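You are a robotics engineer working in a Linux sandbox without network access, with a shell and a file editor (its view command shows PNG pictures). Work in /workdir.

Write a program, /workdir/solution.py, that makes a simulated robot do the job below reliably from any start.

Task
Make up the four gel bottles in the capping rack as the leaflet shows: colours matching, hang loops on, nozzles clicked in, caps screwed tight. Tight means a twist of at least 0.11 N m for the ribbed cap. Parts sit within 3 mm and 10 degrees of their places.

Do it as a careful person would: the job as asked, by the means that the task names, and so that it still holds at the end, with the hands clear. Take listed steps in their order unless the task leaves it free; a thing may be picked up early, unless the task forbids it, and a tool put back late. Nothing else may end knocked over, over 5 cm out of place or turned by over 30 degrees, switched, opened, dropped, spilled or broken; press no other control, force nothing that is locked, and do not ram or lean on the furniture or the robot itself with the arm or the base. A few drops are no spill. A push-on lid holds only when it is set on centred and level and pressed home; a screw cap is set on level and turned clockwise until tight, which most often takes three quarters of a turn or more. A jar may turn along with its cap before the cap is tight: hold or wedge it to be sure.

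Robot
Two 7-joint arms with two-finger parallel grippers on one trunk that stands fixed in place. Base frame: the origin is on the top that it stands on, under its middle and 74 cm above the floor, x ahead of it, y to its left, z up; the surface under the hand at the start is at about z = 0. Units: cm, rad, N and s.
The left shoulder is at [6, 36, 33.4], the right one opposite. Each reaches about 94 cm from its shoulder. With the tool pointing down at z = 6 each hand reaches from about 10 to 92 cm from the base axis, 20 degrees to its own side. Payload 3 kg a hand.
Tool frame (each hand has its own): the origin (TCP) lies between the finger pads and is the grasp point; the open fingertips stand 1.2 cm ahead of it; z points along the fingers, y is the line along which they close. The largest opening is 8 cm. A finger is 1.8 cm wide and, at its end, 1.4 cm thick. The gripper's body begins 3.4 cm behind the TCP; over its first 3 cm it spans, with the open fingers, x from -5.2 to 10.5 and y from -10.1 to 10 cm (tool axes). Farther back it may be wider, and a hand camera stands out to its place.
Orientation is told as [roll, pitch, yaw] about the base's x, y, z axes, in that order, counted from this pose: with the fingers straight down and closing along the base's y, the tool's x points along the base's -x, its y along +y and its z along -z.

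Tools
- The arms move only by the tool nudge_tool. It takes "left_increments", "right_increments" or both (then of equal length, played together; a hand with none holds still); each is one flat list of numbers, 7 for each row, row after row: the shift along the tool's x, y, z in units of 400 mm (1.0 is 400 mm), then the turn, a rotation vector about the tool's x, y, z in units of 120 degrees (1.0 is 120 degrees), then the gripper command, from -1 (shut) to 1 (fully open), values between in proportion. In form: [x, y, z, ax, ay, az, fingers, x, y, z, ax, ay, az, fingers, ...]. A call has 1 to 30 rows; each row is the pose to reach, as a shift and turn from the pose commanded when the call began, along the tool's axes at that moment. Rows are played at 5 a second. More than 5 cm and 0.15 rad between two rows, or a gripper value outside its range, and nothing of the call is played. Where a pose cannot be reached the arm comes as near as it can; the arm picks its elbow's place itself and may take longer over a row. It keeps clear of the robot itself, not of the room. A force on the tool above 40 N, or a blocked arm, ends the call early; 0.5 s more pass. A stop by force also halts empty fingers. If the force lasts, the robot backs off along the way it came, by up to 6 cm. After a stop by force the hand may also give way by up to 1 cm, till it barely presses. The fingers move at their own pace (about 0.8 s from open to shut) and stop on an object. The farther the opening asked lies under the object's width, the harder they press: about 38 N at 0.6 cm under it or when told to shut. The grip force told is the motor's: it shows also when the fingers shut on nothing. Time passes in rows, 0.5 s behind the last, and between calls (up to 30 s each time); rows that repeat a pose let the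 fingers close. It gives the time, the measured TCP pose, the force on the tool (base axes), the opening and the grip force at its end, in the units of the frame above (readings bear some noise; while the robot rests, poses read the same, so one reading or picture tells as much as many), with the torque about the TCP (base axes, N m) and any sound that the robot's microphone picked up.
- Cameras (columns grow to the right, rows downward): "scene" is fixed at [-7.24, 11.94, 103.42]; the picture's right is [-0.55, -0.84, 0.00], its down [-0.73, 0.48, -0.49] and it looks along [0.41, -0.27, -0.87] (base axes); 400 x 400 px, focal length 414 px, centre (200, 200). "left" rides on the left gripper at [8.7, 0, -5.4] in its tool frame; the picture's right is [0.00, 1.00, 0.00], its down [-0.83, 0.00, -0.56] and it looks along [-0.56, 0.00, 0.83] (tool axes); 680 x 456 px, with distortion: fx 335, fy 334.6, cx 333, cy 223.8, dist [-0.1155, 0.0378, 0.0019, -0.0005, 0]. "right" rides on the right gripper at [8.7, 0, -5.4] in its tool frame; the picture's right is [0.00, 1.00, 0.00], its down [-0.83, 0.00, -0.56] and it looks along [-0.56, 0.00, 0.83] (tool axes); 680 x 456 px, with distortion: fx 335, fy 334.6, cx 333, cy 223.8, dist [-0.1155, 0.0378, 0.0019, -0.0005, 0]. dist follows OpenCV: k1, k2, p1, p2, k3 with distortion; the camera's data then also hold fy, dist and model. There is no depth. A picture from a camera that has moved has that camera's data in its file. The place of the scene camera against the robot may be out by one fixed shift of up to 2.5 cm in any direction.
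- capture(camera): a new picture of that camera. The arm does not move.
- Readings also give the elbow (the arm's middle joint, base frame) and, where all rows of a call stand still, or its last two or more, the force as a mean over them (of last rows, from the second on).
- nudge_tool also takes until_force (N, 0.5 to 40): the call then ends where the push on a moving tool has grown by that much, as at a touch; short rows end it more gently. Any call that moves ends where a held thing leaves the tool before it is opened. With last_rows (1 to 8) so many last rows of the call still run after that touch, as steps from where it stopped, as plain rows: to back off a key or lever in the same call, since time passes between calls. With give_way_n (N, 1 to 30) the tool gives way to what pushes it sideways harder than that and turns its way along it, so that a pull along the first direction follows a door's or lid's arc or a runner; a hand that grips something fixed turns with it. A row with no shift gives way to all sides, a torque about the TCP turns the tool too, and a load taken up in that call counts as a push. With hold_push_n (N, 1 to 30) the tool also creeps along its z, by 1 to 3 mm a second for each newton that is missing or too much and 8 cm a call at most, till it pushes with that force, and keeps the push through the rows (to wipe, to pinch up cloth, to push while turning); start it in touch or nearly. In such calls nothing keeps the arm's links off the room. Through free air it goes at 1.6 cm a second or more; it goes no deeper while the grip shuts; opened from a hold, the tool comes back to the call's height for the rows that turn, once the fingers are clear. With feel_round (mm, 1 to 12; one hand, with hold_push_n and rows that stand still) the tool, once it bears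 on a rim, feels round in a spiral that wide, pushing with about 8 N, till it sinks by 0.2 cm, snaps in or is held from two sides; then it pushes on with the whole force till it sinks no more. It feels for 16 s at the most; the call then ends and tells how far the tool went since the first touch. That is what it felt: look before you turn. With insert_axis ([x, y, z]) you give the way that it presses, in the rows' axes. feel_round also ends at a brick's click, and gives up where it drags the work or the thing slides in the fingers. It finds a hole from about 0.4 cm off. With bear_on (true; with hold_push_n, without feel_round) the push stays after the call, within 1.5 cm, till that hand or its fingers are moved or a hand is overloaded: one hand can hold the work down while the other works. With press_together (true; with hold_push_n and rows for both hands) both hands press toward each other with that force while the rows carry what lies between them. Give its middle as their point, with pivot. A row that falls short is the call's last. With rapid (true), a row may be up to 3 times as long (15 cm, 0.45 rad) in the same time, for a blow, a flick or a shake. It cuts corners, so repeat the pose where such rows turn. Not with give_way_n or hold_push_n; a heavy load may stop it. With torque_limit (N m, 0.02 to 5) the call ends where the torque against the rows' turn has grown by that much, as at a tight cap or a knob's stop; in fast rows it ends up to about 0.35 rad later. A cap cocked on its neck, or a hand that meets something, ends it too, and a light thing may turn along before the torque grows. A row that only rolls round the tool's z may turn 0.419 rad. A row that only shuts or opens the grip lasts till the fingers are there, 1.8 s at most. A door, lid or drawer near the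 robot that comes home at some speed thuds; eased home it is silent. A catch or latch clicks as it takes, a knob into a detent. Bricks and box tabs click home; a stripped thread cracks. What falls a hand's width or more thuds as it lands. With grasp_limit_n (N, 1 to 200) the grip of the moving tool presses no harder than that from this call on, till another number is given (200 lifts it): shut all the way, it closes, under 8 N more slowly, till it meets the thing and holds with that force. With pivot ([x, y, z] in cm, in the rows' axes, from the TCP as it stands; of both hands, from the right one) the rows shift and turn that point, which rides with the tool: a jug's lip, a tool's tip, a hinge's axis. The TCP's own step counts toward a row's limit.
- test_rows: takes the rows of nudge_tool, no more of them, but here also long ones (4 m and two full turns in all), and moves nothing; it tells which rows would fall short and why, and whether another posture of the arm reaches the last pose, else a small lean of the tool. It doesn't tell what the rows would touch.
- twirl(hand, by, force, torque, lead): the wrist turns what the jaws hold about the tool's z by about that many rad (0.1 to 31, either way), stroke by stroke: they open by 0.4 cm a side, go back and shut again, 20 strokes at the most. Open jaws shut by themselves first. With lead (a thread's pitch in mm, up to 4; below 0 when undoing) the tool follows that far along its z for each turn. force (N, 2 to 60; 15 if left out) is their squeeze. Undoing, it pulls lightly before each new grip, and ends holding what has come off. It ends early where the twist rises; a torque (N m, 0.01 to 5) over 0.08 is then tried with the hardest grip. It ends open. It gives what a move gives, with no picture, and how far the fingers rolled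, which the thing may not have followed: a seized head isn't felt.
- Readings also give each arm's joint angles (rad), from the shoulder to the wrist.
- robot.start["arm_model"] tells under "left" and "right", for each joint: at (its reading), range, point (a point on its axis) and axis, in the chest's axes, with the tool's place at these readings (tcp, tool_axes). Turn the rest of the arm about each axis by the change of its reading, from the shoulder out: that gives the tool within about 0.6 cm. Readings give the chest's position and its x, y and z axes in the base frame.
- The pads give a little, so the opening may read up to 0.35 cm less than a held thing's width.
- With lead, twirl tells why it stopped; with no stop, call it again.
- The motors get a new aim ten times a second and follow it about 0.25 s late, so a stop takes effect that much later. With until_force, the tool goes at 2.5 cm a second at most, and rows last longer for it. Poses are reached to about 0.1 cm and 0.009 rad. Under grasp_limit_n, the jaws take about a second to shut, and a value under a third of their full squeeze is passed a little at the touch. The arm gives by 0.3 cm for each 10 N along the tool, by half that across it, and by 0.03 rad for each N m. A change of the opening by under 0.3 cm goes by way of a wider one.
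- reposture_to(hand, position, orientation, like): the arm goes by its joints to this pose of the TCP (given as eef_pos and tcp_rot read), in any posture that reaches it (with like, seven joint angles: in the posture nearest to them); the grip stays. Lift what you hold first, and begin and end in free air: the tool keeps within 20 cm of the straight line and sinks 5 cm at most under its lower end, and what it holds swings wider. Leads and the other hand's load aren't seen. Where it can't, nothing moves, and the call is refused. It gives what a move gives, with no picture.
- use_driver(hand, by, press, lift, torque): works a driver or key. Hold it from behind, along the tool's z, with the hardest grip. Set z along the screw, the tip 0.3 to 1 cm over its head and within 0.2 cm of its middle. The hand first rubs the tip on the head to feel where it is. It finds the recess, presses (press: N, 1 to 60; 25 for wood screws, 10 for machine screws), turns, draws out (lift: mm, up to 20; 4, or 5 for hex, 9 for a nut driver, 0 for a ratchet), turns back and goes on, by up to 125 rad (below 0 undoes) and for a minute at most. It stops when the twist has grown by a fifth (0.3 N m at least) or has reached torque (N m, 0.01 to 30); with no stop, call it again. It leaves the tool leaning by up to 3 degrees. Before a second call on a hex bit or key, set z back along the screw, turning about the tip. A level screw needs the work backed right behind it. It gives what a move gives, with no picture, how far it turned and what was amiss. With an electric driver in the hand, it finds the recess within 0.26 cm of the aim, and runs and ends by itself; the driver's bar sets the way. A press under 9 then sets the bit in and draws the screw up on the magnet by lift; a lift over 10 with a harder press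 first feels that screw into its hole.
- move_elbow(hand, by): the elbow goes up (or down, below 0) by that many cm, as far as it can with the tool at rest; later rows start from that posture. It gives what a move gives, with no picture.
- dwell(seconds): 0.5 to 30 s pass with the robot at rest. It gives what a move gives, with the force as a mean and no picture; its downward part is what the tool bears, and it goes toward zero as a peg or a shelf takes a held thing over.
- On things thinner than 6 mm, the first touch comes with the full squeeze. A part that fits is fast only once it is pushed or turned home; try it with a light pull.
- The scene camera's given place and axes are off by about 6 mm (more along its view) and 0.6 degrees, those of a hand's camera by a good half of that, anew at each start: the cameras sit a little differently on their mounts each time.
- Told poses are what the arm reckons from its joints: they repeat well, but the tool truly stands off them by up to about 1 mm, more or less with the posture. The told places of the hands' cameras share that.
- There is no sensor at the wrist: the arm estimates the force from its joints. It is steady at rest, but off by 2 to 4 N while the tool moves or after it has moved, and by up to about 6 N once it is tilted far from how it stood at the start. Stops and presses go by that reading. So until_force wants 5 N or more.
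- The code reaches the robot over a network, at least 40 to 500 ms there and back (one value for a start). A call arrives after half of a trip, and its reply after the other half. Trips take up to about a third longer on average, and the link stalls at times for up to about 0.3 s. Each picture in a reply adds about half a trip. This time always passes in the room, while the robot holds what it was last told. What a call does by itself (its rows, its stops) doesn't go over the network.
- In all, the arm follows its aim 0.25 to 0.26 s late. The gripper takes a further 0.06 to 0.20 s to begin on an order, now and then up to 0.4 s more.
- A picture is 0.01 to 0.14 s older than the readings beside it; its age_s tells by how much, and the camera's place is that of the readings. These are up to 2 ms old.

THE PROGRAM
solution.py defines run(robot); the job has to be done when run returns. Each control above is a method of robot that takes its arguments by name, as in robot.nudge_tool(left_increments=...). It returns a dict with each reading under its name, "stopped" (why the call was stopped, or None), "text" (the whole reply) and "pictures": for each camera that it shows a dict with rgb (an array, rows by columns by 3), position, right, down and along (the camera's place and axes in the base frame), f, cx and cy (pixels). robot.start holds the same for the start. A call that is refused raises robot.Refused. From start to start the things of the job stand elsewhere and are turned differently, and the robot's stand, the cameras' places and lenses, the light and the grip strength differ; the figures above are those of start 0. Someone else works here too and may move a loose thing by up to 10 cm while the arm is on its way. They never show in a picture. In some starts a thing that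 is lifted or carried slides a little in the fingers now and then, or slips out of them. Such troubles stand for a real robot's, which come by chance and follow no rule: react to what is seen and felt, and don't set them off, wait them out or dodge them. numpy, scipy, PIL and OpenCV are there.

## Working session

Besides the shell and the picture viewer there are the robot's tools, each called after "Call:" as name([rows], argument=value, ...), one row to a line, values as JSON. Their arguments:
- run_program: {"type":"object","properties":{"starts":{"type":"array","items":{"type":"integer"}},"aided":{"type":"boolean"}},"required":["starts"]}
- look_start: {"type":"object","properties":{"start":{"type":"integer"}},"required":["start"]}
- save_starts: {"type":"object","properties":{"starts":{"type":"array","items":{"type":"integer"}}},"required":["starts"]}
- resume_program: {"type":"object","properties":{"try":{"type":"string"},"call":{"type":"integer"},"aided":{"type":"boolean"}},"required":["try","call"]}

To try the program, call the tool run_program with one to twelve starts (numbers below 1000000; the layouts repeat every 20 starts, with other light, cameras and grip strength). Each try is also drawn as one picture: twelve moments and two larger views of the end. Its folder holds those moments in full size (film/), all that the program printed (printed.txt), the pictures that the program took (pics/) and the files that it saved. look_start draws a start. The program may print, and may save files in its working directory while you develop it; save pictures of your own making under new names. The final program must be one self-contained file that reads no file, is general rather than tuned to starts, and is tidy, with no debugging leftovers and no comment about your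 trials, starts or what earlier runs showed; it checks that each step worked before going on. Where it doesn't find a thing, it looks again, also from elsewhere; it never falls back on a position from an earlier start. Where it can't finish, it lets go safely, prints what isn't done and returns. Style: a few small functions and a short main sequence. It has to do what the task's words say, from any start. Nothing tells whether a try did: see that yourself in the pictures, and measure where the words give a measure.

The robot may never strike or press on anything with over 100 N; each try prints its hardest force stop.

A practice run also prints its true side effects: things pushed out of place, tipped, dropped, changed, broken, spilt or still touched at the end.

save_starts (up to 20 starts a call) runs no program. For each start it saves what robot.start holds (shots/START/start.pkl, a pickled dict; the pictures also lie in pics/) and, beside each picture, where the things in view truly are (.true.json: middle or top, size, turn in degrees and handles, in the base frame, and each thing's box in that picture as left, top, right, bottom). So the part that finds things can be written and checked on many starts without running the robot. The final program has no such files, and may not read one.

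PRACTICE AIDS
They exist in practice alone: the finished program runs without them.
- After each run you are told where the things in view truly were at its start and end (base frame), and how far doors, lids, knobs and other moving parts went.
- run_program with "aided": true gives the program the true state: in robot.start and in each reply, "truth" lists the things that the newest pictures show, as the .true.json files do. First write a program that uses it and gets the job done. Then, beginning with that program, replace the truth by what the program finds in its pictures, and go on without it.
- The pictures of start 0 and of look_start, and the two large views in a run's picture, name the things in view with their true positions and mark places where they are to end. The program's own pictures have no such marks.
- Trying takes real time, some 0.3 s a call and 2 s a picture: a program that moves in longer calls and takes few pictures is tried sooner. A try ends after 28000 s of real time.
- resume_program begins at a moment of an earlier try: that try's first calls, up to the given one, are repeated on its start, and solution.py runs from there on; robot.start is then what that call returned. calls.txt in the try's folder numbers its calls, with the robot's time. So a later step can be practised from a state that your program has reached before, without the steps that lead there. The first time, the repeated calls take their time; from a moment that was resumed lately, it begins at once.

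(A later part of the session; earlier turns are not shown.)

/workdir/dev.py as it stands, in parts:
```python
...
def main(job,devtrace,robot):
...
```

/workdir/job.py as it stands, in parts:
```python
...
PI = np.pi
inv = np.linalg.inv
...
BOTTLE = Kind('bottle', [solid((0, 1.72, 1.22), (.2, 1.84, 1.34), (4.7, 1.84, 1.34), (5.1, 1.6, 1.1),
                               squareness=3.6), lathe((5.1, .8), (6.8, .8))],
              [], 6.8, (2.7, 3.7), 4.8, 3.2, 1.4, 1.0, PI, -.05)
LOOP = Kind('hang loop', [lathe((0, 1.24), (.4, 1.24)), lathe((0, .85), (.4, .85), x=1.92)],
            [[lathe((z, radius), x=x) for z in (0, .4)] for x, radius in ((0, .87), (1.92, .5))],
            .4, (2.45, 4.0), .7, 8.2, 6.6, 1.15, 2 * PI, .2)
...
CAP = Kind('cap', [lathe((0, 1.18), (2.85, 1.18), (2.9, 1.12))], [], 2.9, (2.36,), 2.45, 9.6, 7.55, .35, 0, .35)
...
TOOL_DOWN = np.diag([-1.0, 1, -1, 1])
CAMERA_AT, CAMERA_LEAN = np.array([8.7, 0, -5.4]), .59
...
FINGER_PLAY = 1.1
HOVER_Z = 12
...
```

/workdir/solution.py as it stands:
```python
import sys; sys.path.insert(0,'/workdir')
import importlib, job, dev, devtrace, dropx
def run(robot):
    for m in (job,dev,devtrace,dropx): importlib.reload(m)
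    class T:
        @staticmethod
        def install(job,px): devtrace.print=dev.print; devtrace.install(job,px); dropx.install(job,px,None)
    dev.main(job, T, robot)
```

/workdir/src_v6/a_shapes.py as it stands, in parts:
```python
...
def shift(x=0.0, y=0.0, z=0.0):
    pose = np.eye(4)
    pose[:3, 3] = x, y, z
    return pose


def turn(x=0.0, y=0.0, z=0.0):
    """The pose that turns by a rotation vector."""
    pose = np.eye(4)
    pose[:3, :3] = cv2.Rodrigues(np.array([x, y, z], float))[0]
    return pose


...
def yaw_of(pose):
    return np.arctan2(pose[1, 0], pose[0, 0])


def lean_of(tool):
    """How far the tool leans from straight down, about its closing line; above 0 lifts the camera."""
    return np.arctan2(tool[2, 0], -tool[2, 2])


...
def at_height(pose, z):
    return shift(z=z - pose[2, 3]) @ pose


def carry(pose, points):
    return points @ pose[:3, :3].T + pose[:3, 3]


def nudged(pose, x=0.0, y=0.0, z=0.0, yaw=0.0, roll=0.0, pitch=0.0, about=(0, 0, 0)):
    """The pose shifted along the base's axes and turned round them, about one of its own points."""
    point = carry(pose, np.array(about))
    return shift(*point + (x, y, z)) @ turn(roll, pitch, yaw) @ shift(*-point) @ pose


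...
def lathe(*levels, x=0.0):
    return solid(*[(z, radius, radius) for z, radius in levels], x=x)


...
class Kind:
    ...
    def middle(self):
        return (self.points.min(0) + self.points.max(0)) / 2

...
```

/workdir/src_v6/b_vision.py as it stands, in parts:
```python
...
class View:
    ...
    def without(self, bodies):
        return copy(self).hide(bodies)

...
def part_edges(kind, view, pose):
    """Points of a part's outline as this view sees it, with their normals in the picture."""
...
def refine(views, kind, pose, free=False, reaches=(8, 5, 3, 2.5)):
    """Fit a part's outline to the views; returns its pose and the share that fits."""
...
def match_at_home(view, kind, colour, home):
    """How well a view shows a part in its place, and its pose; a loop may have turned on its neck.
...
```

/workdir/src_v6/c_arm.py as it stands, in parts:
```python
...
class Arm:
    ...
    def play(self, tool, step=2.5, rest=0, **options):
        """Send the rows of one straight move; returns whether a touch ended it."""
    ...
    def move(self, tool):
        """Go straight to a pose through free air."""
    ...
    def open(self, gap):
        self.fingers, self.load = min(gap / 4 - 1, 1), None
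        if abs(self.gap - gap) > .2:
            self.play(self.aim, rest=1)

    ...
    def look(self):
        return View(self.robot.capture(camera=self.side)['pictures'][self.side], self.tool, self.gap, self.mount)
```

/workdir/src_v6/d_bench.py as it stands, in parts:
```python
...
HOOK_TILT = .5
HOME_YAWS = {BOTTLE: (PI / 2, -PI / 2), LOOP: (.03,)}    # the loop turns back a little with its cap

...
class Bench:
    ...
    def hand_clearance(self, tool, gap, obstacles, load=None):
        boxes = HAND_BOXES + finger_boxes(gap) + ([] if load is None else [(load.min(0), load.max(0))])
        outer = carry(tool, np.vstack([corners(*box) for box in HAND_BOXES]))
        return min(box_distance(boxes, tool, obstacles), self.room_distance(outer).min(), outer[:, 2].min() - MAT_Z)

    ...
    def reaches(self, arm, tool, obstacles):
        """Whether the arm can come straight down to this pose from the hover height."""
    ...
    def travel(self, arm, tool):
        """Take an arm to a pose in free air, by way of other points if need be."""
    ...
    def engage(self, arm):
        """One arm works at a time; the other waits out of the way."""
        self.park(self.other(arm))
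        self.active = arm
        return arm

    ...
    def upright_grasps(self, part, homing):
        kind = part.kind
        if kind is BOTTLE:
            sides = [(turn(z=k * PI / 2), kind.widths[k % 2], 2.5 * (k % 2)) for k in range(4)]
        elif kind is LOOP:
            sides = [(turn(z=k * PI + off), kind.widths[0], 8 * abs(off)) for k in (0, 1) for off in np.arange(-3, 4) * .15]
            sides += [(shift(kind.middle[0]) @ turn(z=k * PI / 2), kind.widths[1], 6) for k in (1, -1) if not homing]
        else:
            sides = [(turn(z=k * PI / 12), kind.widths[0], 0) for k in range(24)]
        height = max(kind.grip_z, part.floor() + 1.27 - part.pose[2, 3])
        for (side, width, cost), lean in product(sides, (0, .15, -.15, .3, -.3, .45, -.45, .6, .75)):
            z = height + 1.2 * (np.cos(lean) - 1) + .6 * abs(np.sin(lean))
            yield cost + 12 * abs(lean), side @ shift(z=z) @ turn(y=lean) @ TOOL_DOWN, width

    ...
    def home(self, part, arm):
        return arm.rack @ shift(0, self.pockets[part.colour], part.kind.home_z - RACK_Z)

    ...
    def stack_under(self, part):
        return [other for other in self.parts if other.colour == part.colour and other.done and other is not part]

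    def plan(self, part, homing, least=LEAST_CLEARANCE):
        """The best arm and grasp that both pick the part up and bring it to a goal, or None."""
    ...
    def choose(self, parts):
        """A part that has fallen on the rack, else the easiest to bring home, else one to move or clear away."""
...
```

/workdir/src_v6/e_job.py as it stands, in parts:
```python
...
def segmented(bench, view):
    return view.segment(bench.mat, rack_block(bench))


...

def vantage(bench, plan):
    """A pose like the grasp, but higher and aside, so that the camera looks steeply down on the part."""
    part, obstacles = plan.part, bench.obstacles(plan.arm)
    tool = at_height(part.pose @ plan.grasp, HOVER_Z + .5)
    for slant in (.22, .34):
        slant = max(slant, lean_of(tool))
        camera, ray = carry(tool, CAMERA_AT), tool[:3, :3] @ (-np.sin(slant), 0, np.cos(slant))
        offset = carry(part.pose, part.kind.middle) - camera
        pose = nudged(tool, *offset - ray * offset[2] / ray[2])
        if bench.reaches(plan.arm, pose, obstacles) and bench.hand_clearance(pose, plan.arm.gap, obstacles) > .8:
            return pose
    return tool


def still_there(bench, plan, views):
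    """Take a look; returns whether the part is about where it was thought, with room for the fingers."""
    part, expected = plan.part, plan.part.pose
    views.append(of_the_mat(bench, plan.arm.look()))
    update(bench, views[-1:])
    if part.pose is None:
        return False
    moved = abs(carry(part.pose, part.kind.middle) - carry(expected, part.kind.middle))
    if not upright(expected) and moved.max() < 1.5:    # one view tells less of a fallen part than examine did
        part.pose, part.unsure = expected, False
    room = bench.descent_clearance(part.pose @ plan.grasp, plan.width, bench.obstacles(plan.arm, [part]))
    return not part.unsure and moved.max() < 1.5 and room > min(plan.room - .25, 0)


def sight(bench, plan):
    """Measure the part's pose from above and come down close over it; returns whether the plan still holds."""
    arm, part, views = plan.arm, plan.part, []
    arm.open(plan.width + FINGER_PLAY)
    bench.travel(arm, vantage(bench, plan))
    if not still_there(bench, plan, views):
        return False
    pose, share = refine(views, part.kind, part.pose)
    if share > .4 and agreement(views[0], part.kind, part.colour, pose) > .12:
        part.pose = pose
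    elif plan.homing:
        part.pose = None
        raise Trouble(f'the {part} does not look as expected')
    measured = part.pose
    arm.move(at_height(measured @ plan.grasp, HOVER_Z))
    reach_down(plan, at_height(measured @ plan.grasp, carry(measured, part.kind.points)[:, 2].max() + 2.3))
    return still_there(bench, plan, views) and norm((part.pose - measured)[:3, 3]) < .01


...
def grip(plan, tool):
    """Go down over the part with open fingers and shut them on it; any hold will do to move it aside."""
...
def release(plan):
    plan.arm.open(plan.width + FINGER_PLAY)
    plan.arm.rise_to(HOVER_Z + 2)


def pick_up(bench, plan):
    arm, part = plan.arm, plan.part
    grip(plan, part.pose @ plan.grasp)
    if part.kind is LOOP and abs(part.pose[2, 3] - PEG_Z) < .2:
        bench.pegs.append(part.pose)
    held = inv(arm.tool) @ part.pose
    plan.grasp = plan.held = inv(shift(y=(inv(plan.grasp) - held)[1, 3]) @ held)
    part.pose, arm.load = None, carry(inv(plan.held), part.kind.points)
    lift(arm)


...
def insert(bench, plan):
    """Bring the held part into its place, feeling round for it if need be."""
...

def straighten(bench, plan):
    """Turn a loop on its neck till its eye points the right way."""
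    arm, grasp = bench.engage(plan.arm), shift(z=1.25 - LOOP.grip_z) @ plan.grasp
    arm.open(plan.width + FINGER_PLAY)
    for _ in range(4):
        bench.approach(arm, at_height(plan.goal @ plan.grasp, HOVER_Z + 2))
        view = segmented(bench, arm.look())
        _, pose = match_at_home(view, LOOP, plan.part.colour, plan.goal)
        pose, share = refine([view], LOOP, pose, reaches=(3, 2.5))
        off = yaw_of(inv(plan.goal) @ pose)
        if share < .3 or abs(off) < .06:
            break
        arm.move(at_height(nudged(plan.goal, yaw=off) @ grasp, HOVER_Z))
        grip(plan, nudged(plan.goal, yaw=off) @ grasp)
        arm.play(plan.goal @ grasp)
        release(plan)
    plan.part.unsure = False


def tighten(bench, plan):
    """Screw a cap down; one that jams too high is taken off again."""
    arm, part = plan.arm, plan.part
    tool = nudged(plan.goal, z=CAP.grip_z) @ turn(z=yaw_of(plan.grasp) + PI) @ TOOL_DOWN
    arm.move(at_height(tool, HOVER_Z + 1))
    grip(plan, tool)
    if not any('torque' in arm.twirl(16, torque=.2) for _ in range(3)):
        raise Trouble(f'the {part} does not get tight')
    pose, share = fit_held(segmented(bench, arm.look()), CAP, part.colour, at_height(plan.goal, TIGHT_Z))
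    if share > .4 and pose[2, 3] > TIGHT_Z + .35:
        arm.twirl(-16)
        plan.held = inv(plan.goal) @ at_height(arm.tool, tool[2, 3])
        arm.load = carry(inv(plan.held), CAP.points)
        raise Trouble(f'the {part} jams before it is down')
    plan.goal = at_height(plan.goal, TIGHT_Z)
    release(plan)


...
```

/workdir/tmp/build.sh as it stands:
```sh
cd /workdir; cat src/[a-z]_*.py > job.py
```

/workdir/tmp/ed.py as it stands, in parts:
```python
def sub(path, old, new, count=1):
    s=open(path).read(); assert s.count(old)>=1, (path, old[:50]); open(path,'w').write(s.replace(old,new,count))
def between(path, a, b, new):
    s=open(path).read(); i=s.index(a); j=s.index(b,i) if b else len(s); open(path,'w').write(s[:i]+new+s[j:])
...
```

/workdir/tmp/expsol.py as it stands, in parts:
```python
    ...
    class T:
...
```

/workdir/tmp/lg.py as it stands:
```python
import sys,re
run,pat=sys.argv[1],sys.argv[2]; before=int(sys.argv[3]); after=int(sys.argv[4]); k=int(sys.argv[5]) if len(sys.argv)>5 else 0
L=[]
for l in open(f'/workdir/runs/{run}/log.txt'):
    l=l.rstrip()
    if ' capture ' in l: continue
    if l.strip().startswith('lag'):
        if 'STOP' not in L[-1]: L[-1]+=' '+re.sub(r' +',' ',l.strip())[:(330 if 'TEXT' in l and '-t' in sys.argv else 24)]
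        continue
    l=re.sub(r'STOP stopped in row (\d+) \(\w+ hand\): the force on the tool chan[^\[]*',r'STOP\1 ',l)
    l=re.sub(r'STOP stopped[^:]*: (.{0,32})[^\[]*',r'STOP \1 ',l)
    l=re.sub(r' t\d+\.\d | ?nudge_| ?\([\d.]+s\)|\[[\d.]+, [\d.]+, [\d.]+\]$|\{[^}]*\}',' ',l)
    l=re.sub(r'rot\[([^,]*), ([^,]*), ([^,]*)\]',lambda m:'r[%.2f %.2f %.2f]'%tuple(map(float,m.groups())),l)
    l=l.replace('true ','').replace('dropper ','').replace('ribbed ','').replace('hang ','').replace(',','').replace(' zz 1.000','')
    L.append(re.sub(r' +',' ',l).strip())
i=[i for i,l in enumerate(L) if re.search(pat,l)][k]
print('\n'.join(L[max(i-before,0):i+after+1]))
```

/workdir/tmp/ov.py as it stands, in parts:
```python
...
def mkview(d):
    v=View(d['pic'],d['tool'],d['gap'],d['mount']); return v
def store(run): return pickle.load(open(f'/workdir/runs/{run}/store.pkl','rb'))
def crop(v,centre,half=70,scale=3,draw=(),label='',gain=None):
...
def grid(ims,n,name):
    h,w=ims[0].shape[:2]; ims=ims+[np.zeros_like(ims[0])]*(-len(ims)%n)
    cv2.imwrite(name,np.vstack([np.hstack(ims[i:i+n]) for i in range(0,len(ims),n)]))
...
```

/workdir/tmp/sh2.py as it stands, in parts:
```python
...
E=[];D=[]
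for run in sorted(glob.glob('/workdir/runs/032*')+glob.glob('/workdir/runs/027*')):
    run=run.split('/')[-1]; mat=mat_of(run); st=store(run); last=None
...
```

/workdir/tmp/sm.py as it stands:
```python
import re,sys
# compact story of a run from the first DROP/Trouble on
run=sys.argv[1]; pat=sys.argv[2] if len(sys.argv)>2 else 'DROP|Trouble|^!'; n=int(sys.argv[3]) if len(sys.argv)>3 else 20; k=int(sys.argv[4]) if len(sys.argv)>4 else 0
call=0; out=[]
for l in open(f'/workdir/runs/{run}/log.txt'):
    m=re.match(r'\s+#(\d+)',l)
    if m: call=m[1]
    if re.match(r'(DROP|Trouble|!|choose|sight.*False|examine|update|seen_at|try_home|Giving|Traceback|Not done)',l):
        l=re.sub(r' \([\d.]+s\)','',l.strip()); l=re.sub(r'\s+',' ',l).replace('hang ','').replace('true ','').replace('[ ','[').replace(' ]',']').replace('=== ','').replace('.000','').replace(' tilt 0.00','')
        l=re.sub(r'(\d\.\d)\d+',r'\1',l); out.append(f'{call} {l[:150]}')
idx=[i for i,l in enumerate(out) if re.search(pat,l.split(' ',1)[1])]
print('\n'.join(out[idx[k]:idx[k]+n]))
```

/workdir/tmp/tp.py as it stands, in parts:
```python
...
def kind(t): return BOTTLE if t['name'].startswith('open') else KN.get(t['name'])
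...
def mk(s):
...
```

```bash
cd /workdir; python3 tmp/lg.py 036_start92 "#456 " 0 70 | cut -c1-200
```

```text
#456 l [25.41 -11.43 14.02] r[-0.00 0.01 -2.74] F[-0.6 -0.6 -1.0] gap 3.41 lag [ 0.03 -0.05 0.02]
choose : === pink cap right cost 7.3 lean 17 homing True tilt -0.30
#457 repost l [25.42 -4.91 13.97] r[-0.00 -0.00 -0.12] F[0.1 -0.2 -1.5] gap 3.41
refine : loop [25.31 -4.87 6.62] yaw -4.5 share 0.57 | [26.1 -4.9 6.8] yaw 1.0 tilt 0
#459 l [25.42 -4.92 12.01] r[0.00 0.00 -0.23] F[-0.8 -1.1 2.7] gap 4.1 lag [0.01 0.01 0.01]
#460 l [25.42 -4.94 7.83] r[0.00 0.00 -0.23] F[-1.9 0.5 0.2] gap 3.5 lag [ 0.01 -0.01 -0.05]
#461 l [25.42 -4.94 7.84] r[0.00 0.00 -0.23] F[-1.6 0.7 0.1] gap 2.38 lag [ 0.01 -0.01 -0.04]
#462 l [25.43 -4.94 7.84] r[0.00 0.00 -0.12] F[-0.7 0.6 -0.6] gap 2.38 lag [ 0.01 -0.02 -0.04]
#463 l [25.42 -4.94 7.83] r[0.00 0.00 -0.12] F[-0.6 -0.1 -0.1] gap 3.58 lag [ 0. -0.02 -0.05]
#464 l [25.42 -4.9 14.02] r[-0.00 -0.00 -0.12] F[0.7 -0.9 -2.1] gap 3.58 lag [0. 0.02 0.02]
refine : loop [25.34 -4.96 6.62] yaw -1.7 share 0.56 | [26.1 -4.8 6.8] yaw 9.0 tilt 0
#466 l [25.41 -4.88 11.94] r[0.00 0.00 -0.18] F[0.2 1.1 2.2] gap 3.58 lag [-0.01 0.05 -0.06]
#467 l [25.43 -4.94 7.84] r[-0.00 0.00 -0.18] F[0.1 -0.3 1.1] gap 3.58 lag [ 0.01 -0.01 -0.04]
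#468 l [25.44 -4.94 7.84] r[-0.00 0.00 -0.18] F[-0.1 -1.0 1.8] gap 2.38 lag [ 0.02 -0.01 -0.04]
#469 l [25.44 -4.94 7.84] r[-0.00 0.00 -0.12] F[0.3 -0.6 0.0] gap 2.38 lag [ 0.02 -0.02 -0.04]
#470 l [25.44 -4.94 7.83] r[-0.00 0.00 -0.12] F[0.0 -0.3 -0.4] gap 3.58 lag [ 0.02 -0.02 -0.05]
#471 l [25.43 -4.89 13.97] r[-0.00 -0.00 -0.12] F[-2.3 -0.1 -2.3] gap 3.58 lag [ 0.01 0.03 -0.03]
refine : loop [25.35 -4.94 6.62] yaw -2.5 share 0.62 | [26.1 -4.8 6.8] yaw 12.0 tilt 0
#473 l [25.45 -4.97 12.0] r[-0.00 0.00 -0.19] F[-0.8 0.1 1.5] gap 3.58 lag [ 0.04 -0.04 0. ]
#474 l [25.46 -4.97 7.87] r[-0.00 0.00 -0.19] F[-0.6 0.5 3.4] gap 3.58 lag [ 0.05 -0.04 -0.01]
#475 l [25.46 -4.97 7.87] r[-0.00 -0.00 -0.20] F[-0.4 -0.4 2.2] gap 2.38 lag [ 0.05 -0.04 -0.01]
#476 l [25.46 -4.97 7.86] r[-0.00 0.00 -0.12] F[-0.6 -0.9 0.2] gap 2.38 lag [ 0.04 -0.05 -0.02]
#477 l [25.45 -4.98 7.86] r[-0.00 -0.00 -0.12] F[-0.7 -0.8 -0.1] gap 3.58 lag [ 0.03 -0.06 -0.02]
#478 l [25.44 -4.95 13.96] r[-0.00 -0.00 -0.12] F[1.0 -1.8 0.0] gap 3.58 lag [ 0.02 -0.03 -0.04]
refine : loop [25.33 -4.98 6.62] yaw -1.6 share 0.57 | [26.1 -4.8 6.8] yaw 17.0 tilt 0
choose : === pink cap right cost 7.3 lean 17 homing True tilt -0.30
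#480 repost l [32.0 35.01 53.01] r[0.00 -0.00 -1.57] F[-1.7 1.0 0.0] gap 3.58
#481 repost r [18.31 -0.1 12.52] r[0.00 0.30 2.88] F[-0.1 -1.0 -3.3] gap 3.44
refine : cap [18.43 -0.07 0.6 ] yaw 0.0 share 0.64 | [18.5 -0.1 2.1] yaw 133.0 tilt 0
#483 r [18.43 -0.04 12.01] r[0.00 0.30 2.87] F[-0.5 -0.2 -1.7] gap 3.44 lag [-0. 0.03 0.01]
#484 r [18.46 -0.06 5.75] r[0.00 0.30 2.88] F[-0.1 -1.1 -1.6] gap 3.44 lag [ 0.03 0.01 -0.05]
sight : pink cap True
#486 r [18.45 -0.07 3.16] r[0.00 0.30 2.88] F[-0.6 -0.8 -1.8] gap 3.44 lag [ 0.02 -0. -0.01]
#487 r [18.45 -0.07 3.16] r[0.00 0.30 2.88] F[-1.2 -1.0 -1.6] gap 2.3 lag [ 0.02 -0. -0.01]
#488 r [18.41 -0.12 14.52] r[0.00 0.30 2.88] F[1.1 0.9 -3.0] gap 2.3 lag [-0.02 -0.05 -0.04]
#489 repost r [25.44 -4.88 14.51] r[0.00 0.29 3.13] F[-0.5 -0.7 -2.1] gap 2.3
fit_rack : [25.35 -1.56 3.23] yaw -0.1 d[0. 0.02 0.03] share 0.88
#491 r [25.33 -4.84 13.18] r[-0.00 0.29 -3.14] F[-1.8 0.5 -1.0] gap 2.3 lag [-0.03 0.02 0.02]
fit_held : cap d [ 0.03 -0.01 0.02] rot [-0. -0. -0.] share 0.70 pose [25.34 -4.84 10.64] yaw 15.1 | [25.4 -4.9 12.1] yaw 149.0 tilt 0
#493 r [25.28 -4.85 12.39] r[-0.00 0.29 -3.14] F[0.6 -0.9 -1.6] gap 2.3 lag [-0.05 0.01 0. ]
#494 r [25.32 -4.83 10.04] r[0.00 0.29 -3.14] F[0.4 0.4 -1.5] gap 2.3 STOP12
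try_home : pink cap True short -0.08 at [25.35 -4.86 7.58] yaw 14.9 | [25.4 -4.8 9.0] yaw 149.0 tilt 0
#495 r [25.32 -4.83 10.04] r[0.00 0.29 -3.14] F[0.5 0.5 -1.9] gap 3.5 lag [-0.01 0.03 -0. ]
#496 r [25.38 -4.88 14.01] r[-0.00 0.29 -3.14] F[0.3 1.9 -3.9] gap 3.5 lag [ 0.05 -0.02 0.01]
seen_at_home : pink cap True | [25.3 -4.8 8.9] yaw 149.0 tilt 0
#498 r [25.35 -4.83 12.99] r[-0.00 0.00 -3.14] F[0.5 0.6 -0.7] gap 3.5 lag [ 0. 0.03 -0.01]
#499 r [25.37 -4.84 10.01] r[-0.00 0.00 -3.14] F[-1.2 -0.6 -0.9] gap 3.5 lag [ 0.02 0.02 -0.02]
#500 r [25.38 -4.85 10.01] r[-0.00 0.00 -3.14] F[-0.8 -1.0 -0.8] gap 2.3 lag [ 0.03 0.01 -0.02]
#501 twirl r [25.36 -4.87 9.51] r[-0.01 -0.01 0.49] F[-0.8 -1.3 -1.5] gap 3.59 STOP the twist at the wrist rose to the torque asked for
twirl : TWIRL fingers rolled: 12.671
fit_held : cap d [-0.02 -0. 0.08] rot [-0. 0. 0.] share 0.63 pose [25.33 -4.87 7.03] yaw 14.9 | [25.4 -4.9 8.4] yaw 134.0 tilt 0
#503 r [25.33 -4.88 14.05] r[-0.01 -0.01 0.49] F[0.2 -0.7 -3.5] gap 3.5 lag [-0.03 -0.01 0.05]
#504 repost r [31.93 -35.04 53.01] r[-0.01 0.00 1.57] F[1.3 0.3 -1.9] gap 3.5
Not done: nothing
```

```bash
cd /workdir; cat tmp/th3.py | head -30; cat tmp/ov.py | head -40; cat tmp/ed.py
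```

```text
from ov import *
import glob,time
def mat_of(run):
    s=int(run.split('start')[1])%20
    from data import data,truth,rackpos
    rk=rackpos(truth(data(s))); return shift(rk[0]+5.5,rk[1],.6)
if __name__=='__main__':
  ims=[]; E=[]
  for run in sorted(glob.glob('/workdir/runs/'+sys.argv[2]+'*')):
    run=run.split('/')[-1]; mat=mat_of(run)
    for name,n,d in store(run):
      if name=='fit_held' and sys.argv[1] in d['kind'] and d['pose'][2,3]>3 and d['view']['truth']:
        v=mkview(d["view"]).segment(mat,[carry(nudged(mat,-5.5,0,2.6), corners((-3.7, -13.8, MAT_Z - RACK_Z), (3.7, 13.8, 0)))]); k=KIND[d['kind']]; pose=d['pose']; c=d['colour']
        r,share=fit_held(v,k,c,pose)
        ts=[t for t in d['view']['truth'] if 'centre' in t and k.name.split()[-1] in t['name']]
        if not ts: continue
        mid=carry(r,k.middle); t=min(ts,key=lambda t:norm(np.array(t['centre'])-mid)); e=mid-t['centre']; e0=carry(pose,k.middle)-t['centre']
        if t['tilt']>60: continue
        ey=(np.degrees(yaw_of(r))-t['yaw'])*(k is LOOP); et=np.degrees(np.arccos(min(r[2,2],1)))-t['tilt']
        E.append(np.r_[e,ey,et,e0])
        if share<.4 or abs(e).max()>.22 or abs(ey)>3 or abs(et)>5: 
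            print(run[-7:],n,f'sh {share:.2f} err {e} yaw {ey:.1f} tilt {et:.0f} | before {e0}')
            ims.append(crop(v,mid,60,2,[(carry(r,part_edges(k,v,r)[0])[::3],(0,0,255))],f'{run[-2:]} {n}'))
  E=np.array(E); print(len(E),'median',np.median(E,0),'sd',E.std(0))
  if ims: grid(ims[:20],5,'a.png')
import sys,pickle; sys.path.insert(0,'/workdir')
from job import *
np.set_printoptions(precision=2,suppress=True,linewidth=200)
KIND={k.name:k for k in STEPS}
def mkview(d):
    v=View(d['pic'],d['tool'],d['gap'],d['mount']); return v
def store(run): return pickle.load(open(f'/workdir/runs/{run}/store.pkl','rb'))
def crop(v,centre,half=70,scale=3,draw=(),label='',gain=None):
    c=v.project(np.array(centre)); x0,y0=int(c[0]-half),int(c[1]-half)
    M=np.array([[scale,0,-x0*scale+(scale-1)/2],[0,scale,-y0*scale+(scale-1)/2]],float)
    im=v.image if gain is None else np.clip(v.image*gain,0,255)
    im=cv2.warpAffine(im.astype(np.uint8)[:,:,::-1].copy(),M,(2*half*scale,2*half*scale),flags=cv2.INTER_CUBIC)
    for pts,col in draw:
        for p in v.project(pts):
            cv2.circle(im,tuple(np.round((M@np.r_[p,1])*4).astype(int)),3,col,-1,cv2.LINE_AA,2)
    cv2.putText(im,label,(3,14),0,.45,(255,255,0),1)
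    return im
def grid(ims,n,name):
    h,w=ims[0].shape[:2]; ims=ims+[np.zeros_like(ims[0])]*(-len(ims)%n)
    cv2.imwrite(name,np.vstack([np.hstack(ims[i:i+n]) for i in range(0,len(ims),n)]))
if __name__=='__main__':
    ims=[]
    for name,n,d in store(sys.argv[1]):
        if name=='in_hand' and sys.argv[2] in d['kind']:
            v=mkview(d['view']); k=KIND[d['kind']]; pose=v.tool@inv(d['grasp'])
            ims.append(crop(v,carry(pose,np.vstack(k.solids).mean(0)),int(sys.argv[3]),int(sys.argv[4]),[(carry(pose,part_edges(k,v,pose)[0])[::2],(0,0,255))],f'{n} {d["colour"]}'))
    grid(ims,4,'a.png')
def sub(path, old, new, count=1):
    s=open(path).read(); assert s.count(old)>=1, (path, old[:50]); open(path,'w').write(s.replace(old,new,count))
def between(path, a, b, new):
    s=open(path).read(); i=s.index(a); j=s.index(b,i) if b else len(s); open(path,'w').write(s[:i]+new+s[j:])
S,V,A,B,E=['/workdir/src/'+n+'.py' for n in ('a_shapes','b_vision','c_arm','d_bench','e_job')]
```

```bash
cd /workdir/tmp; cat > s1.py <<'EOF'
from th3 import *
ims=[]
for run,ns in (('036_start92',(458,479)),('036_start86',(606,620,656))):
    for name,n,d in store(run):
        if name=='refine' and n in ns:
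            v=mkview(d['view']); p=d['r'][0]
            ims.append(crop(v,carry(p,LOOP.middle),45,3,[(carry(p,part_edges(LOOP,v,p)[0])[::2],(0,0,255))],f'{run[-2:]} {n}'))
grid(ims,5,'a.png')
EOF
python3 s1.py
```

```text
(no output)
```

View /workdir/tmp/a.png

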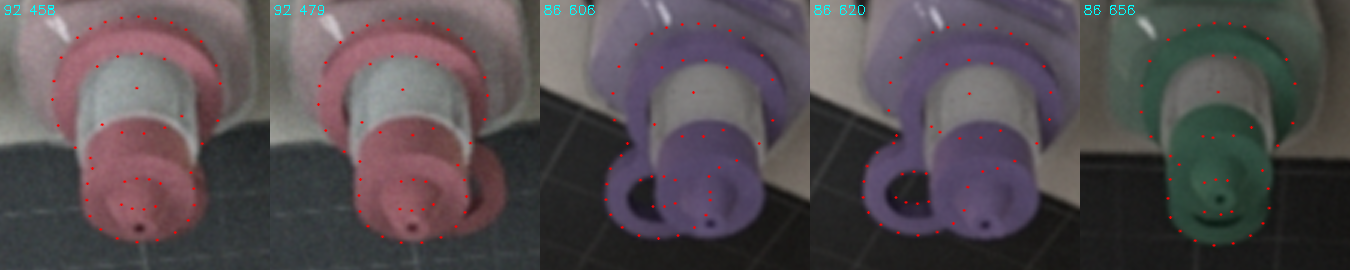

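```bash
cd /workdir/tmp; sed -i "s#glob.glob('/workdir/runs/032\*')+glob.glob('/workdir/runs/027\*')#glob.glob('/workdir/runs/032*')+glob.glob('/workdir/runs/036*')#" sh2.py; python3 sh2.py 2>&1 | tail -9; cd ..; python3 tmp/sm.py 036_start89 'DROP.*green hang\|DROP.*green loop' 20 2>/dev/null || python3 tmp/sm.py 036_start89 'DROP.*green' 20
```

```text
[1.86 2.66 6.84 0.1  0.11 3.05]
64 b0 l0 b1 l1 db dl rel
[[ -2.   -5.   -6.  -11.   -8.   -8.   -8. ]
 [ -2.   -0.8  -6.   -5.8  -7.   -7.   -1.8]
 [  0.    4.   -4.   -1.   -4.   -5.    3. ]
 [  2.    6.8  -2.2   3.   -1.2  -1.    7. ]
 [  4.   17.   -1.   12.    0.    0.   16. ]]
[ 0.14  3.34 -4.22 -1.23 -4.36 -4.58  2.98] [1.34 2.94 1.1  3.48 1.74 1.75 3.43]
0.9207452482116686
159 DROP #159 green loop 10 -> ([0.9, -9.3, 3.4], 180)
172 update: green loop [30.6 -6.3 3.2] yaw -86.0 zz 1 | [31.3, -6.0, 3.4] yaw 33.0 tilt 180
182 examine: green loop [30.6 -6.4 3.2] yaw 32.9 zz 1 axis [0. 0. 1.] | [31.3, -6.0, 3.4] yaw 33.0 tilt 180
182 choose: purple loop left cost 3.9 lean 0 homing True tilt 0.5
188 update: yellow cap [24.1 -35.7 0.6] yaw 0.0 zz 1 | [24.2, -35.9, 2.1] yaw 137.0 tilt 0
200 try_home: purple loop True short 0.5 at [30.3 -16.5 6.6] yaw 1.4 zz 1 | [31.1, -16.5, 7.4] yaw 2.0 tilt 1
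203 seen_at_home: purple loop True | [31.1, -16.5, 6.8] yaw 2.0 tilt 0
204 choose: yellow loop left cost 6.2 lean 0 homing True tilt 0.5
221 try_home: yellow loop True short 0.6 at [30.3 -3.2 6.6] yaw 1.4 zz 1 | [31.1, -3.2, 7.5] yaw 1.0 tilt 1
224 seen_at_home: yellow loop True | [31.1, -3.3, 6.8] yaw 1.0 tilt 0
225 Giving up: no part of this step can be reached
227 Not done: green loop, green nozzle, yellow nozzle, pink nozzle, purple nozzle, g
```

```bash
cd /workdir; python3 tmp/lg.py 036_start95 "sight.*purple nozzle True" 0 24 | cut -c1-200; grep -c "purple nozzle True" runs/036_start95/log.txt; grep "try_home.*nozzle" runs/036_start95/log.txt | cut -c1-150
```

```text
sight : purple nozzle True
#441 l [24.64 45.92 2.69] r[0.00 0.60 -0.00] F[1.0 -2.1 0.6] gap 2.55 lag [-0.01 0.01 0.01]
#442 l [24.64 45.92 2.69] r[0.00 0.60 -0.00] F[1.0 -1.9 0.2] gap 1.38 lag [-0.01 0.01 0.01]
#443 l [24.64 45.89 14.14] r[0.00 0.60 -0.00] F[1.5 -1.3 0.7] gap 1.38 lag [-0.01 -0.02 0.05]
#444 repost l [30.33 3.41 14.11] r[0.00 0.60 -0.00] F[1.1 -0.8 2.4] gap 1.38
fit_rack : [30.27 13.34 3.26] yaw -0.1 d[-0.09 -0.02 0.06] share 0.92
#446 l [30.25 3.46 11.26] r[0.00 0.60 -0.00] F[1.9 -1.0 1.8] gap 1.38 lag [ 0. 0.02 -0.03]
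fit_held : nozzle d [-0. 0. 0.32] rot [ 0. 0. -0.] share 0.31 pose [30.26 3.46 9.49] yaw -0.1 | [30.3 3.5 10.2] yaw -124.0 tilt 0
#448 l [30.27 3.43 10.27] r[0.00 0.60 -0.00] F[2.0 -1.0 2.7] gap 1.38 lag [ 0.02 -0.01 0.05]
#449 l [30.28 3.42 9.89] r[0.00 0.60 -0.00] F[1.0 -1.1 -0.4] gap 1.38 STOP6
try_home : purple nozzle False short 0.46 at [30.25 3.44 7.66] yaw -0.1 | [30.4 3.5 8.8] yaw -124.0 tilt 0
#450 l [30.28 3.42 10.64] r[0.00 0.60 -0.00] F[1.7 -0.9 0.7] gap 1.38 lag [ 0.03 -0.02 -0.03]
#451 l [30.36 3.47 10.94] r[0.00 0.60 -0.00] F[1.1 -0.7 0.0] gap 1.38 lag [-0.03 0.03 -0.03]
fit_held : nozzle d [-0. 0. 0.45] rot [ 0. 0. -0.] share 0.19 pose [30.37 3.47 9.3 ] yaw -0.0 | [30.5 3.5 9.9] yaw -124.0 tilt 0
#453 l [30.36 3.48 10.25] r[0.00 0.60 -0.00] F[0.6 -1.2 0.6] gap 1.38 lag [-0.03 0.04 0.03]
#454 l [30.39 3.43 9.79] r[0.00 0.60 -0.00] F[0.9 -2.0 0.7] gap 1.38 STOP6 ['heard: snap']
try_home : purple nozzle True short 0.36 at [30.39 3.44 7.66] yaw -0.1 | [30.5 3.5 8.7] yaw -124.0 tilt 0
#455 l [30.39 3.43 9.79] r[0.00 0.60 -0.00] F[0.8 -1.7 0.9] gap 2.58 lag [ 0. -0.01 -0. ]
#456 l [30.33 3.46 14.04] r[0.00 0.60 0.00] F[1.6 -1.3 0.4] gap 2.58 lag [-0.06 0.02 0.04]
seen_at_home : purple nozzle True | [30.4 3.5 8.7] yaw -124.0 tilt 1
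choose : === green cap right cost 1.0 lean 0 homing True tilt -0.00
#458 repost l [31.98 34.99 53.07] r[0.00 0.00 -1.57] F[0.2 -0.2 -0.1] gap 2.58
#459 r [31.97 -34.93 53.05] r[0.00 0.00 1.57] F[-1.1 1.9 -0.2] gap 3.55 lag [-0.03 0.07 0.05]
#460 repost r [44.01 -30.92 32.01] r[0.00 0.00 -0.00] F[-2.0 1.5 1.2] gap 3.55
#461 repost r [30.43 23.35 13.99] r[0.00 0.15 0.03] F[-1.8 2.8 0.2] gap 3.55
3
try_home (0.1s): yellow nozzle True short -0.07 at [30.37 16.77  7.59] yaw 30.1 zz 1.000 | true [30.4, 16.8, 8.6] yaw -104.0 tilt 0
try_home (0.1s): pink nozzle True short -0.01 at [30.36 10.1   7.61] yaw 149.9 zz 1.000 | true [30.4, 10.1, 8.6] yaw 47.0 tilt 0
try_home (0.1s): green nozzle True short -0.01 at [30.39 23.36  7.61] yaw -179.9 zz 1.000 | true [30.5, 23.4, 8.6] yaw -105.0 tilt 0
try_home (0.1s): purple nozzle False short 0.46 at [30.25  3.44  7.66] yaw -0.1 zz 1.000 | true [30.4, 3.5, 8.8] yaw -124.0 tilt 0
try_home (0.2s): purple nozzle True short 0.36 at [30.39  3.44  7.66] yaw -0.1 zz 1.000 | true [30.5, 3.5, 8.7] yaw -124.0 tilt 0
```

```bash
cd /workdir/tmp; cat > ed8.py <<'EOF'
from ed import *
between(E,'def vantage(','def still_there(','''def vantage(bench, arm, tool, place):
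    """A pose like this one, but higher and aside, so that the camera looks steeply down on a place."""
    tool, obstacles = at_height(tool, HOVER_Z + .5), bench.obstacles(arm)
    for slant in (.22, .34):
        slant = max(slant, lean_of(tool))
        camera, ray = carry(tool, CAMERA_AT), tool[:3, :3] @ (-np.sin(slant), 0, np.cos(slant))
        offset = place - camera
        pose = nudged(tool, *offset - ray * offset[2] / ray[2])
        if bench.reaches(arm, pose, obstacles) and bench.hand_clearance(pose, arm.gap, obstacles) > .8:
            return pose
    return tool


''')
sub(E,'bench.travel(arm, vantage(bench, plan))','bench.travel(arm, vantage(bench, arm, part.pose @ plan.grasp, carry(part.pose, part.kind.middle)))')
between(E,'def straighten(','def tighten(','''def over_goal(plan, z):
    """The tool pointing straight down, turned as in the plan's grasp, this high over the part's foot at its goal."""
    return nudged(plan.goal, z=z) @ turn(z=yaw_of(plan.grasp) + PI) @ TOOL_DOWN


def loop_turn(bench, plan):
    """How far a loop is seen to be turned on its neck, looking past the neck and any nozzle in it."""
    arm, goal = plan.arm, plan.goal
    bench.travel(arm, vantage(bench, arm, over_goal(plan, 0), goal[:3, 3]))
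    view = segmented(bench, arm.look().without([carry(goal, lathe((.6, .75), (2.4, .75), (3, .2)))]))
    pose, share = refine([view], LOOP, match_at_home(view, LOOP, plan.part.colour, goal)[1], reaches=(3, 2.5))
    return yaw_of(inv(goal) @ pose) if share > .3 else 0


def straighten(bench, plan):
    """Turn a loop on its neck till its eye points the right way."""
    arm, grasp = bench.engage(plan.arm), shift(z=1.25 - LOOP.grip_z) @ plan.grasp
    arm.open(plan.width + FINGER_PLAY)
    for _ in range(4):
        if abs(off := loop_turn(bench, plan)) < .06:
            break
        arm.move(at_height(nudged(plan.goal, yaw=off) @ grasp, HOVER_Z))
        grip(plan, nudged(plan.goal, yaw=off) @ grasp)
        arm.play(plan.goal @ grasp)
        release(plan)
    plan.part.unsure = False


''')
sub(E,'''    arm, part = plan.arm, plan.part
    tool = nudged(plan.goal, z=CAP.grip_z) @ turn(z=yaw_of(plan.grasp) + PI) @ TOOL_DOWN
''','''    arm, part, tool = plan.arm, plan.part, over_goal(plan, CAP.grip_z)
''')
sub(B,'LOOP: (.03,)','LOOP: (.05,)')
between(B,"        elif kind is LOOP:\n            sides = [(turn(z=k * PI + off)","        else:\n            sides = [(turn(z=k * PI / 12)",'''        elif kind is LOOP:
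            askew = list(product((0, PI), np.arange(-3, 4) * .15))
            sides = [(turn(z=yaw + off), kind.widths[0], 8 * abs(off)) for yaw, off in askew]
            sides += [(shift(kind.middle[0]) @ turn(z=yaw + PI / 2 + 2 * off), kind.widths[1] - abs(off), 6 + 16 * abs(off))
                      for yaw, off in askew if not homing]
''')
EOF
python3 ed8.py; cd ..; sh tmp/build.sh; cat tmp/p3.py | head -40; python3 - <<'EOF'
import numpy as np
for o in (0,.3,.6,.9): print(o, 1.24+.85+1.92*np.cos(o), 4-o/2, 'centre off', (1.92*np.cos(o)+.85-1.24)/2-.765*np.cos(o))
EOF
```

```text
from tp import *
b=mk(14)
for p in b.parts[:4]+b.parts[5:8]: p.pose=b.home(p,b.arms[0])@turn(z=PI/2*(p.kind is BOTTLE)); p.done=True
p=b.parts[4]
edge=turn(y=.2)@turn(x=PI/2)
def at(x,y,R): 
    q=LOOP.resting(R,.6); m=carry(q,LOOP.middle); return shift(x-m[0],y-m[1])@q
for name,pose in [('open',at(43,-2.6,turn(z=1)@edge)),('perp',at(35.7,10.5,turn(z=-2.93)@turn(y=-.4)@edge)),('par',at(34.4,3,turn(z=PI/2)@edge)),('lean',at(34.6,3,turn(y=-.5)@turn(z=PI/2)@edge)),('flat',at(35.1,3,turn(z=PI/2))),('flatx',at(35.9,3,turn(z=0))),('flat-x',at(35.9,3,turn(z=PI))),('under',at(25.7,3,turn(z=PI/2)))]:
    p.pose=pose; t=time.time()
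    try:
        pl=b.choose([p]); T=pl.part.pose@pl.grasp; print(name,pl.part,pl.arm.side,pl.homing,f'cost {pl.cost:.1f} w {pl.width:.1f} room {pl.room:.2f} lean {lean_of(T):.2f}',T[:3,3],T[:3,1],'goal zz',pl.goal[2,2].round(2),round(time.time()-t,1))
    except Trouble as e: print(name,e,time.time()-t)
0 4.01 4.0 centre off 0.0
0.3 3.924246059121163 3.85 centre off -0.008709384620506855
0.6 3.6746443806265825 3.7 centre off -0.034059555092612825
0.9 3.2834911390796755 3.55 centre off -0.0737860561872204
```

```bash
cd /workdir/tmp; cat > p5.py <<'EOF'
from tp import *
b=mk(9)
for p in b.parts[:4]+b.parts[5:8]: p.pose=b.home(p,b.arms[0])@turn(z=PI/2*(p.kind is BOTTLE)); p.done=True
p=b.parts[4]; b.upset=True
for x,y,yaw in [(30.6,-6.4,33),(30.6,-6.6,0),(30.4,-6.6,170),(31.5,-6.6,60),(29.5,-6.6,-120),(32.6,-6.6,90),(28,-4,90),(32.9,-3.3,0),(30.4,-19,30),(30,0,200)]:
    p.pose=shift(x,y,3.2)@turn(z=np.radians(yaw)); t=time.time()
    try:
        pl=b.choose([p]); T=pl.part.pose@pl.grasp; print((x,y,yaw),pl.part,pl.arm.side,pl.homing,f'cost {pl.cost:.1f} w {pl.width:.1f} room {pl.room:.2f} lean {lean_of(T):.2f}',T[:3,3],T[:3,1],round(time.time()-t,1))
    except Trouble as e: print((x,y,yaw),e,time.time()-t)
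EOF
python3 p5.py
```

```text
(30.6, -6.4, 33) green hang loop left False cost 17.7 w 3.7 room -0.02 lean 0.15 [31.24158298 -5.98335114  4.54618817] [ 0.99971102 -0.02403903  0.        ] 53.1
(30.6, -6.6, 0) green hang loop left False cost 11.6 w 4.0 room -0.13 lean 0.00 [31.365 -6.6    4.47 ] [ 1.0000000e+00 -1.8369702e-16  0.0000000e+00] 49.5
(30.4, -6.6, 170) green hang loop left False cost 11.6 w 4.0 room -0.13 lean 0.00 [29.64662207 -6.46715914  4.47      ] [ 0.98480775 -0.17364818  0.        ] 45.5
(31.5, -6.6, 60) green hang loop left False cost 9.2 w 2.5 room -0.13 lean 0.00 [31.5  -6.6   4.47] [ 0.99729283 -0.07353235  0.        ] 44.7
(29.5, -6.6, -120) green hang loop left False cost 8.8 w 2.5 room -0.27 lean 0.00 [29.5  -6.6   4.47] [ 0.97510577 -0.22174024  0.        ] 42.7
(32.6, -6.6, 90) green hang loop left False cost 5.6 w 2.5 room -0.13 lean 0.00 [32.6  -6.6   4.47] [ 1.0000000e+00 -1.8369702e-16  0.0000000e+00] 42.8
(28, -4, 90) green hang loop left False cost 12.4 w 4.0 room 0.44 lean 0.30 [28.         -3.235       4.59371591] [-1.2246468e-16 -1.0000000e+00  0.0000000e+00] 4.4
(32.9, -3.3, 0) green hang loop left False cost 7.0 w 2.5 room 0.31 lean 0.30 [32.9        -3.3         4.59371591] [0. 1. 0.] 1.2
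(30.4, -19, 30) green hang loop left False cost 17.8 w 3.7 room 0.31 lean 0.30 [ 31.06250943 -18.6175       4.59371591] [ 0.99708285 -0.07632692  0.        ] 7.7
(30, 0, 200) green hang loop left False cost 18.0 w 4.0 room -0.24 lean 0.15 [29.14432709  0.11423164  4.54618817] [0.93969262 0.34202014 0.        ] 54.4
```

```bash
cd /workdir; cat > turnx.py <<'EOF'
"""Experiment: leave loops turned, so that the check before capping has work to do."""
import numpy as np
def install(job,px,log):
    from job import shift,nudged,at_height,LOOP
    rng=np.random.default_rng(int(abs(px.start['left_eef_pos'][0])*1000)+1)
    real=job.finish; lt=job.loop_turn
    def loop_turn(bench,plan):
        r=lt(bench,plan)
        ts=[t for t in px.truth if 'centre' in t and 'loop' in t['name']]
        t=min(ts,key=lambda t:np.linalg.norm(np.array(t['centre'])-plan.goal[:3,3]))
        log(f'TURN #{px.n} {plan.part} seen {np.degrees(r+job.yaw_of(plan.goal)):.1f} true {t["yaw"]} nozzle {len(bench.stack_under(plan.part))>1}')
        return r
    job.loop_turn=loop_turn
    def finish(bench,plan):
        real(bench,plan)
        if plan.part.kind is LOOP:
            arm=plan.arm; grasp=shift(z=1.25-LOOP.grip_z)@plan.grasp; off=rng.uniform(-.4,.4)
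            try:
                arm.move(at_height(plan.goal@grasp,job.HOVER_Z)); job.grip(plan,plan.goal@grasp)
                arm.play(nudged(plan.goal,yaw=off)@grasp)
            except job.Trouble as e: log('X',e)
            job.release(plan); plan.part.unsure=True
    job.finish=finish
EOF
cat > tmp/turnsol.py <<'EOF'
import sys; sys.path.insert(0,'/workdir')
import importlib, job, dev, devtrace, turnx
def run(robot):
    for m in (job,dev,devtrace,turnx): importlib.reload(m)
    class T:
        @staticmethod
        def install(job,px): devtrace.print=dev.print; devtrace.install(job,px); turnx.install(job,px,dev.print)
    dev.main(job, T, robot)
EOF
cp tmp/turnsol.py solution.py
```

```text
(no output)
```

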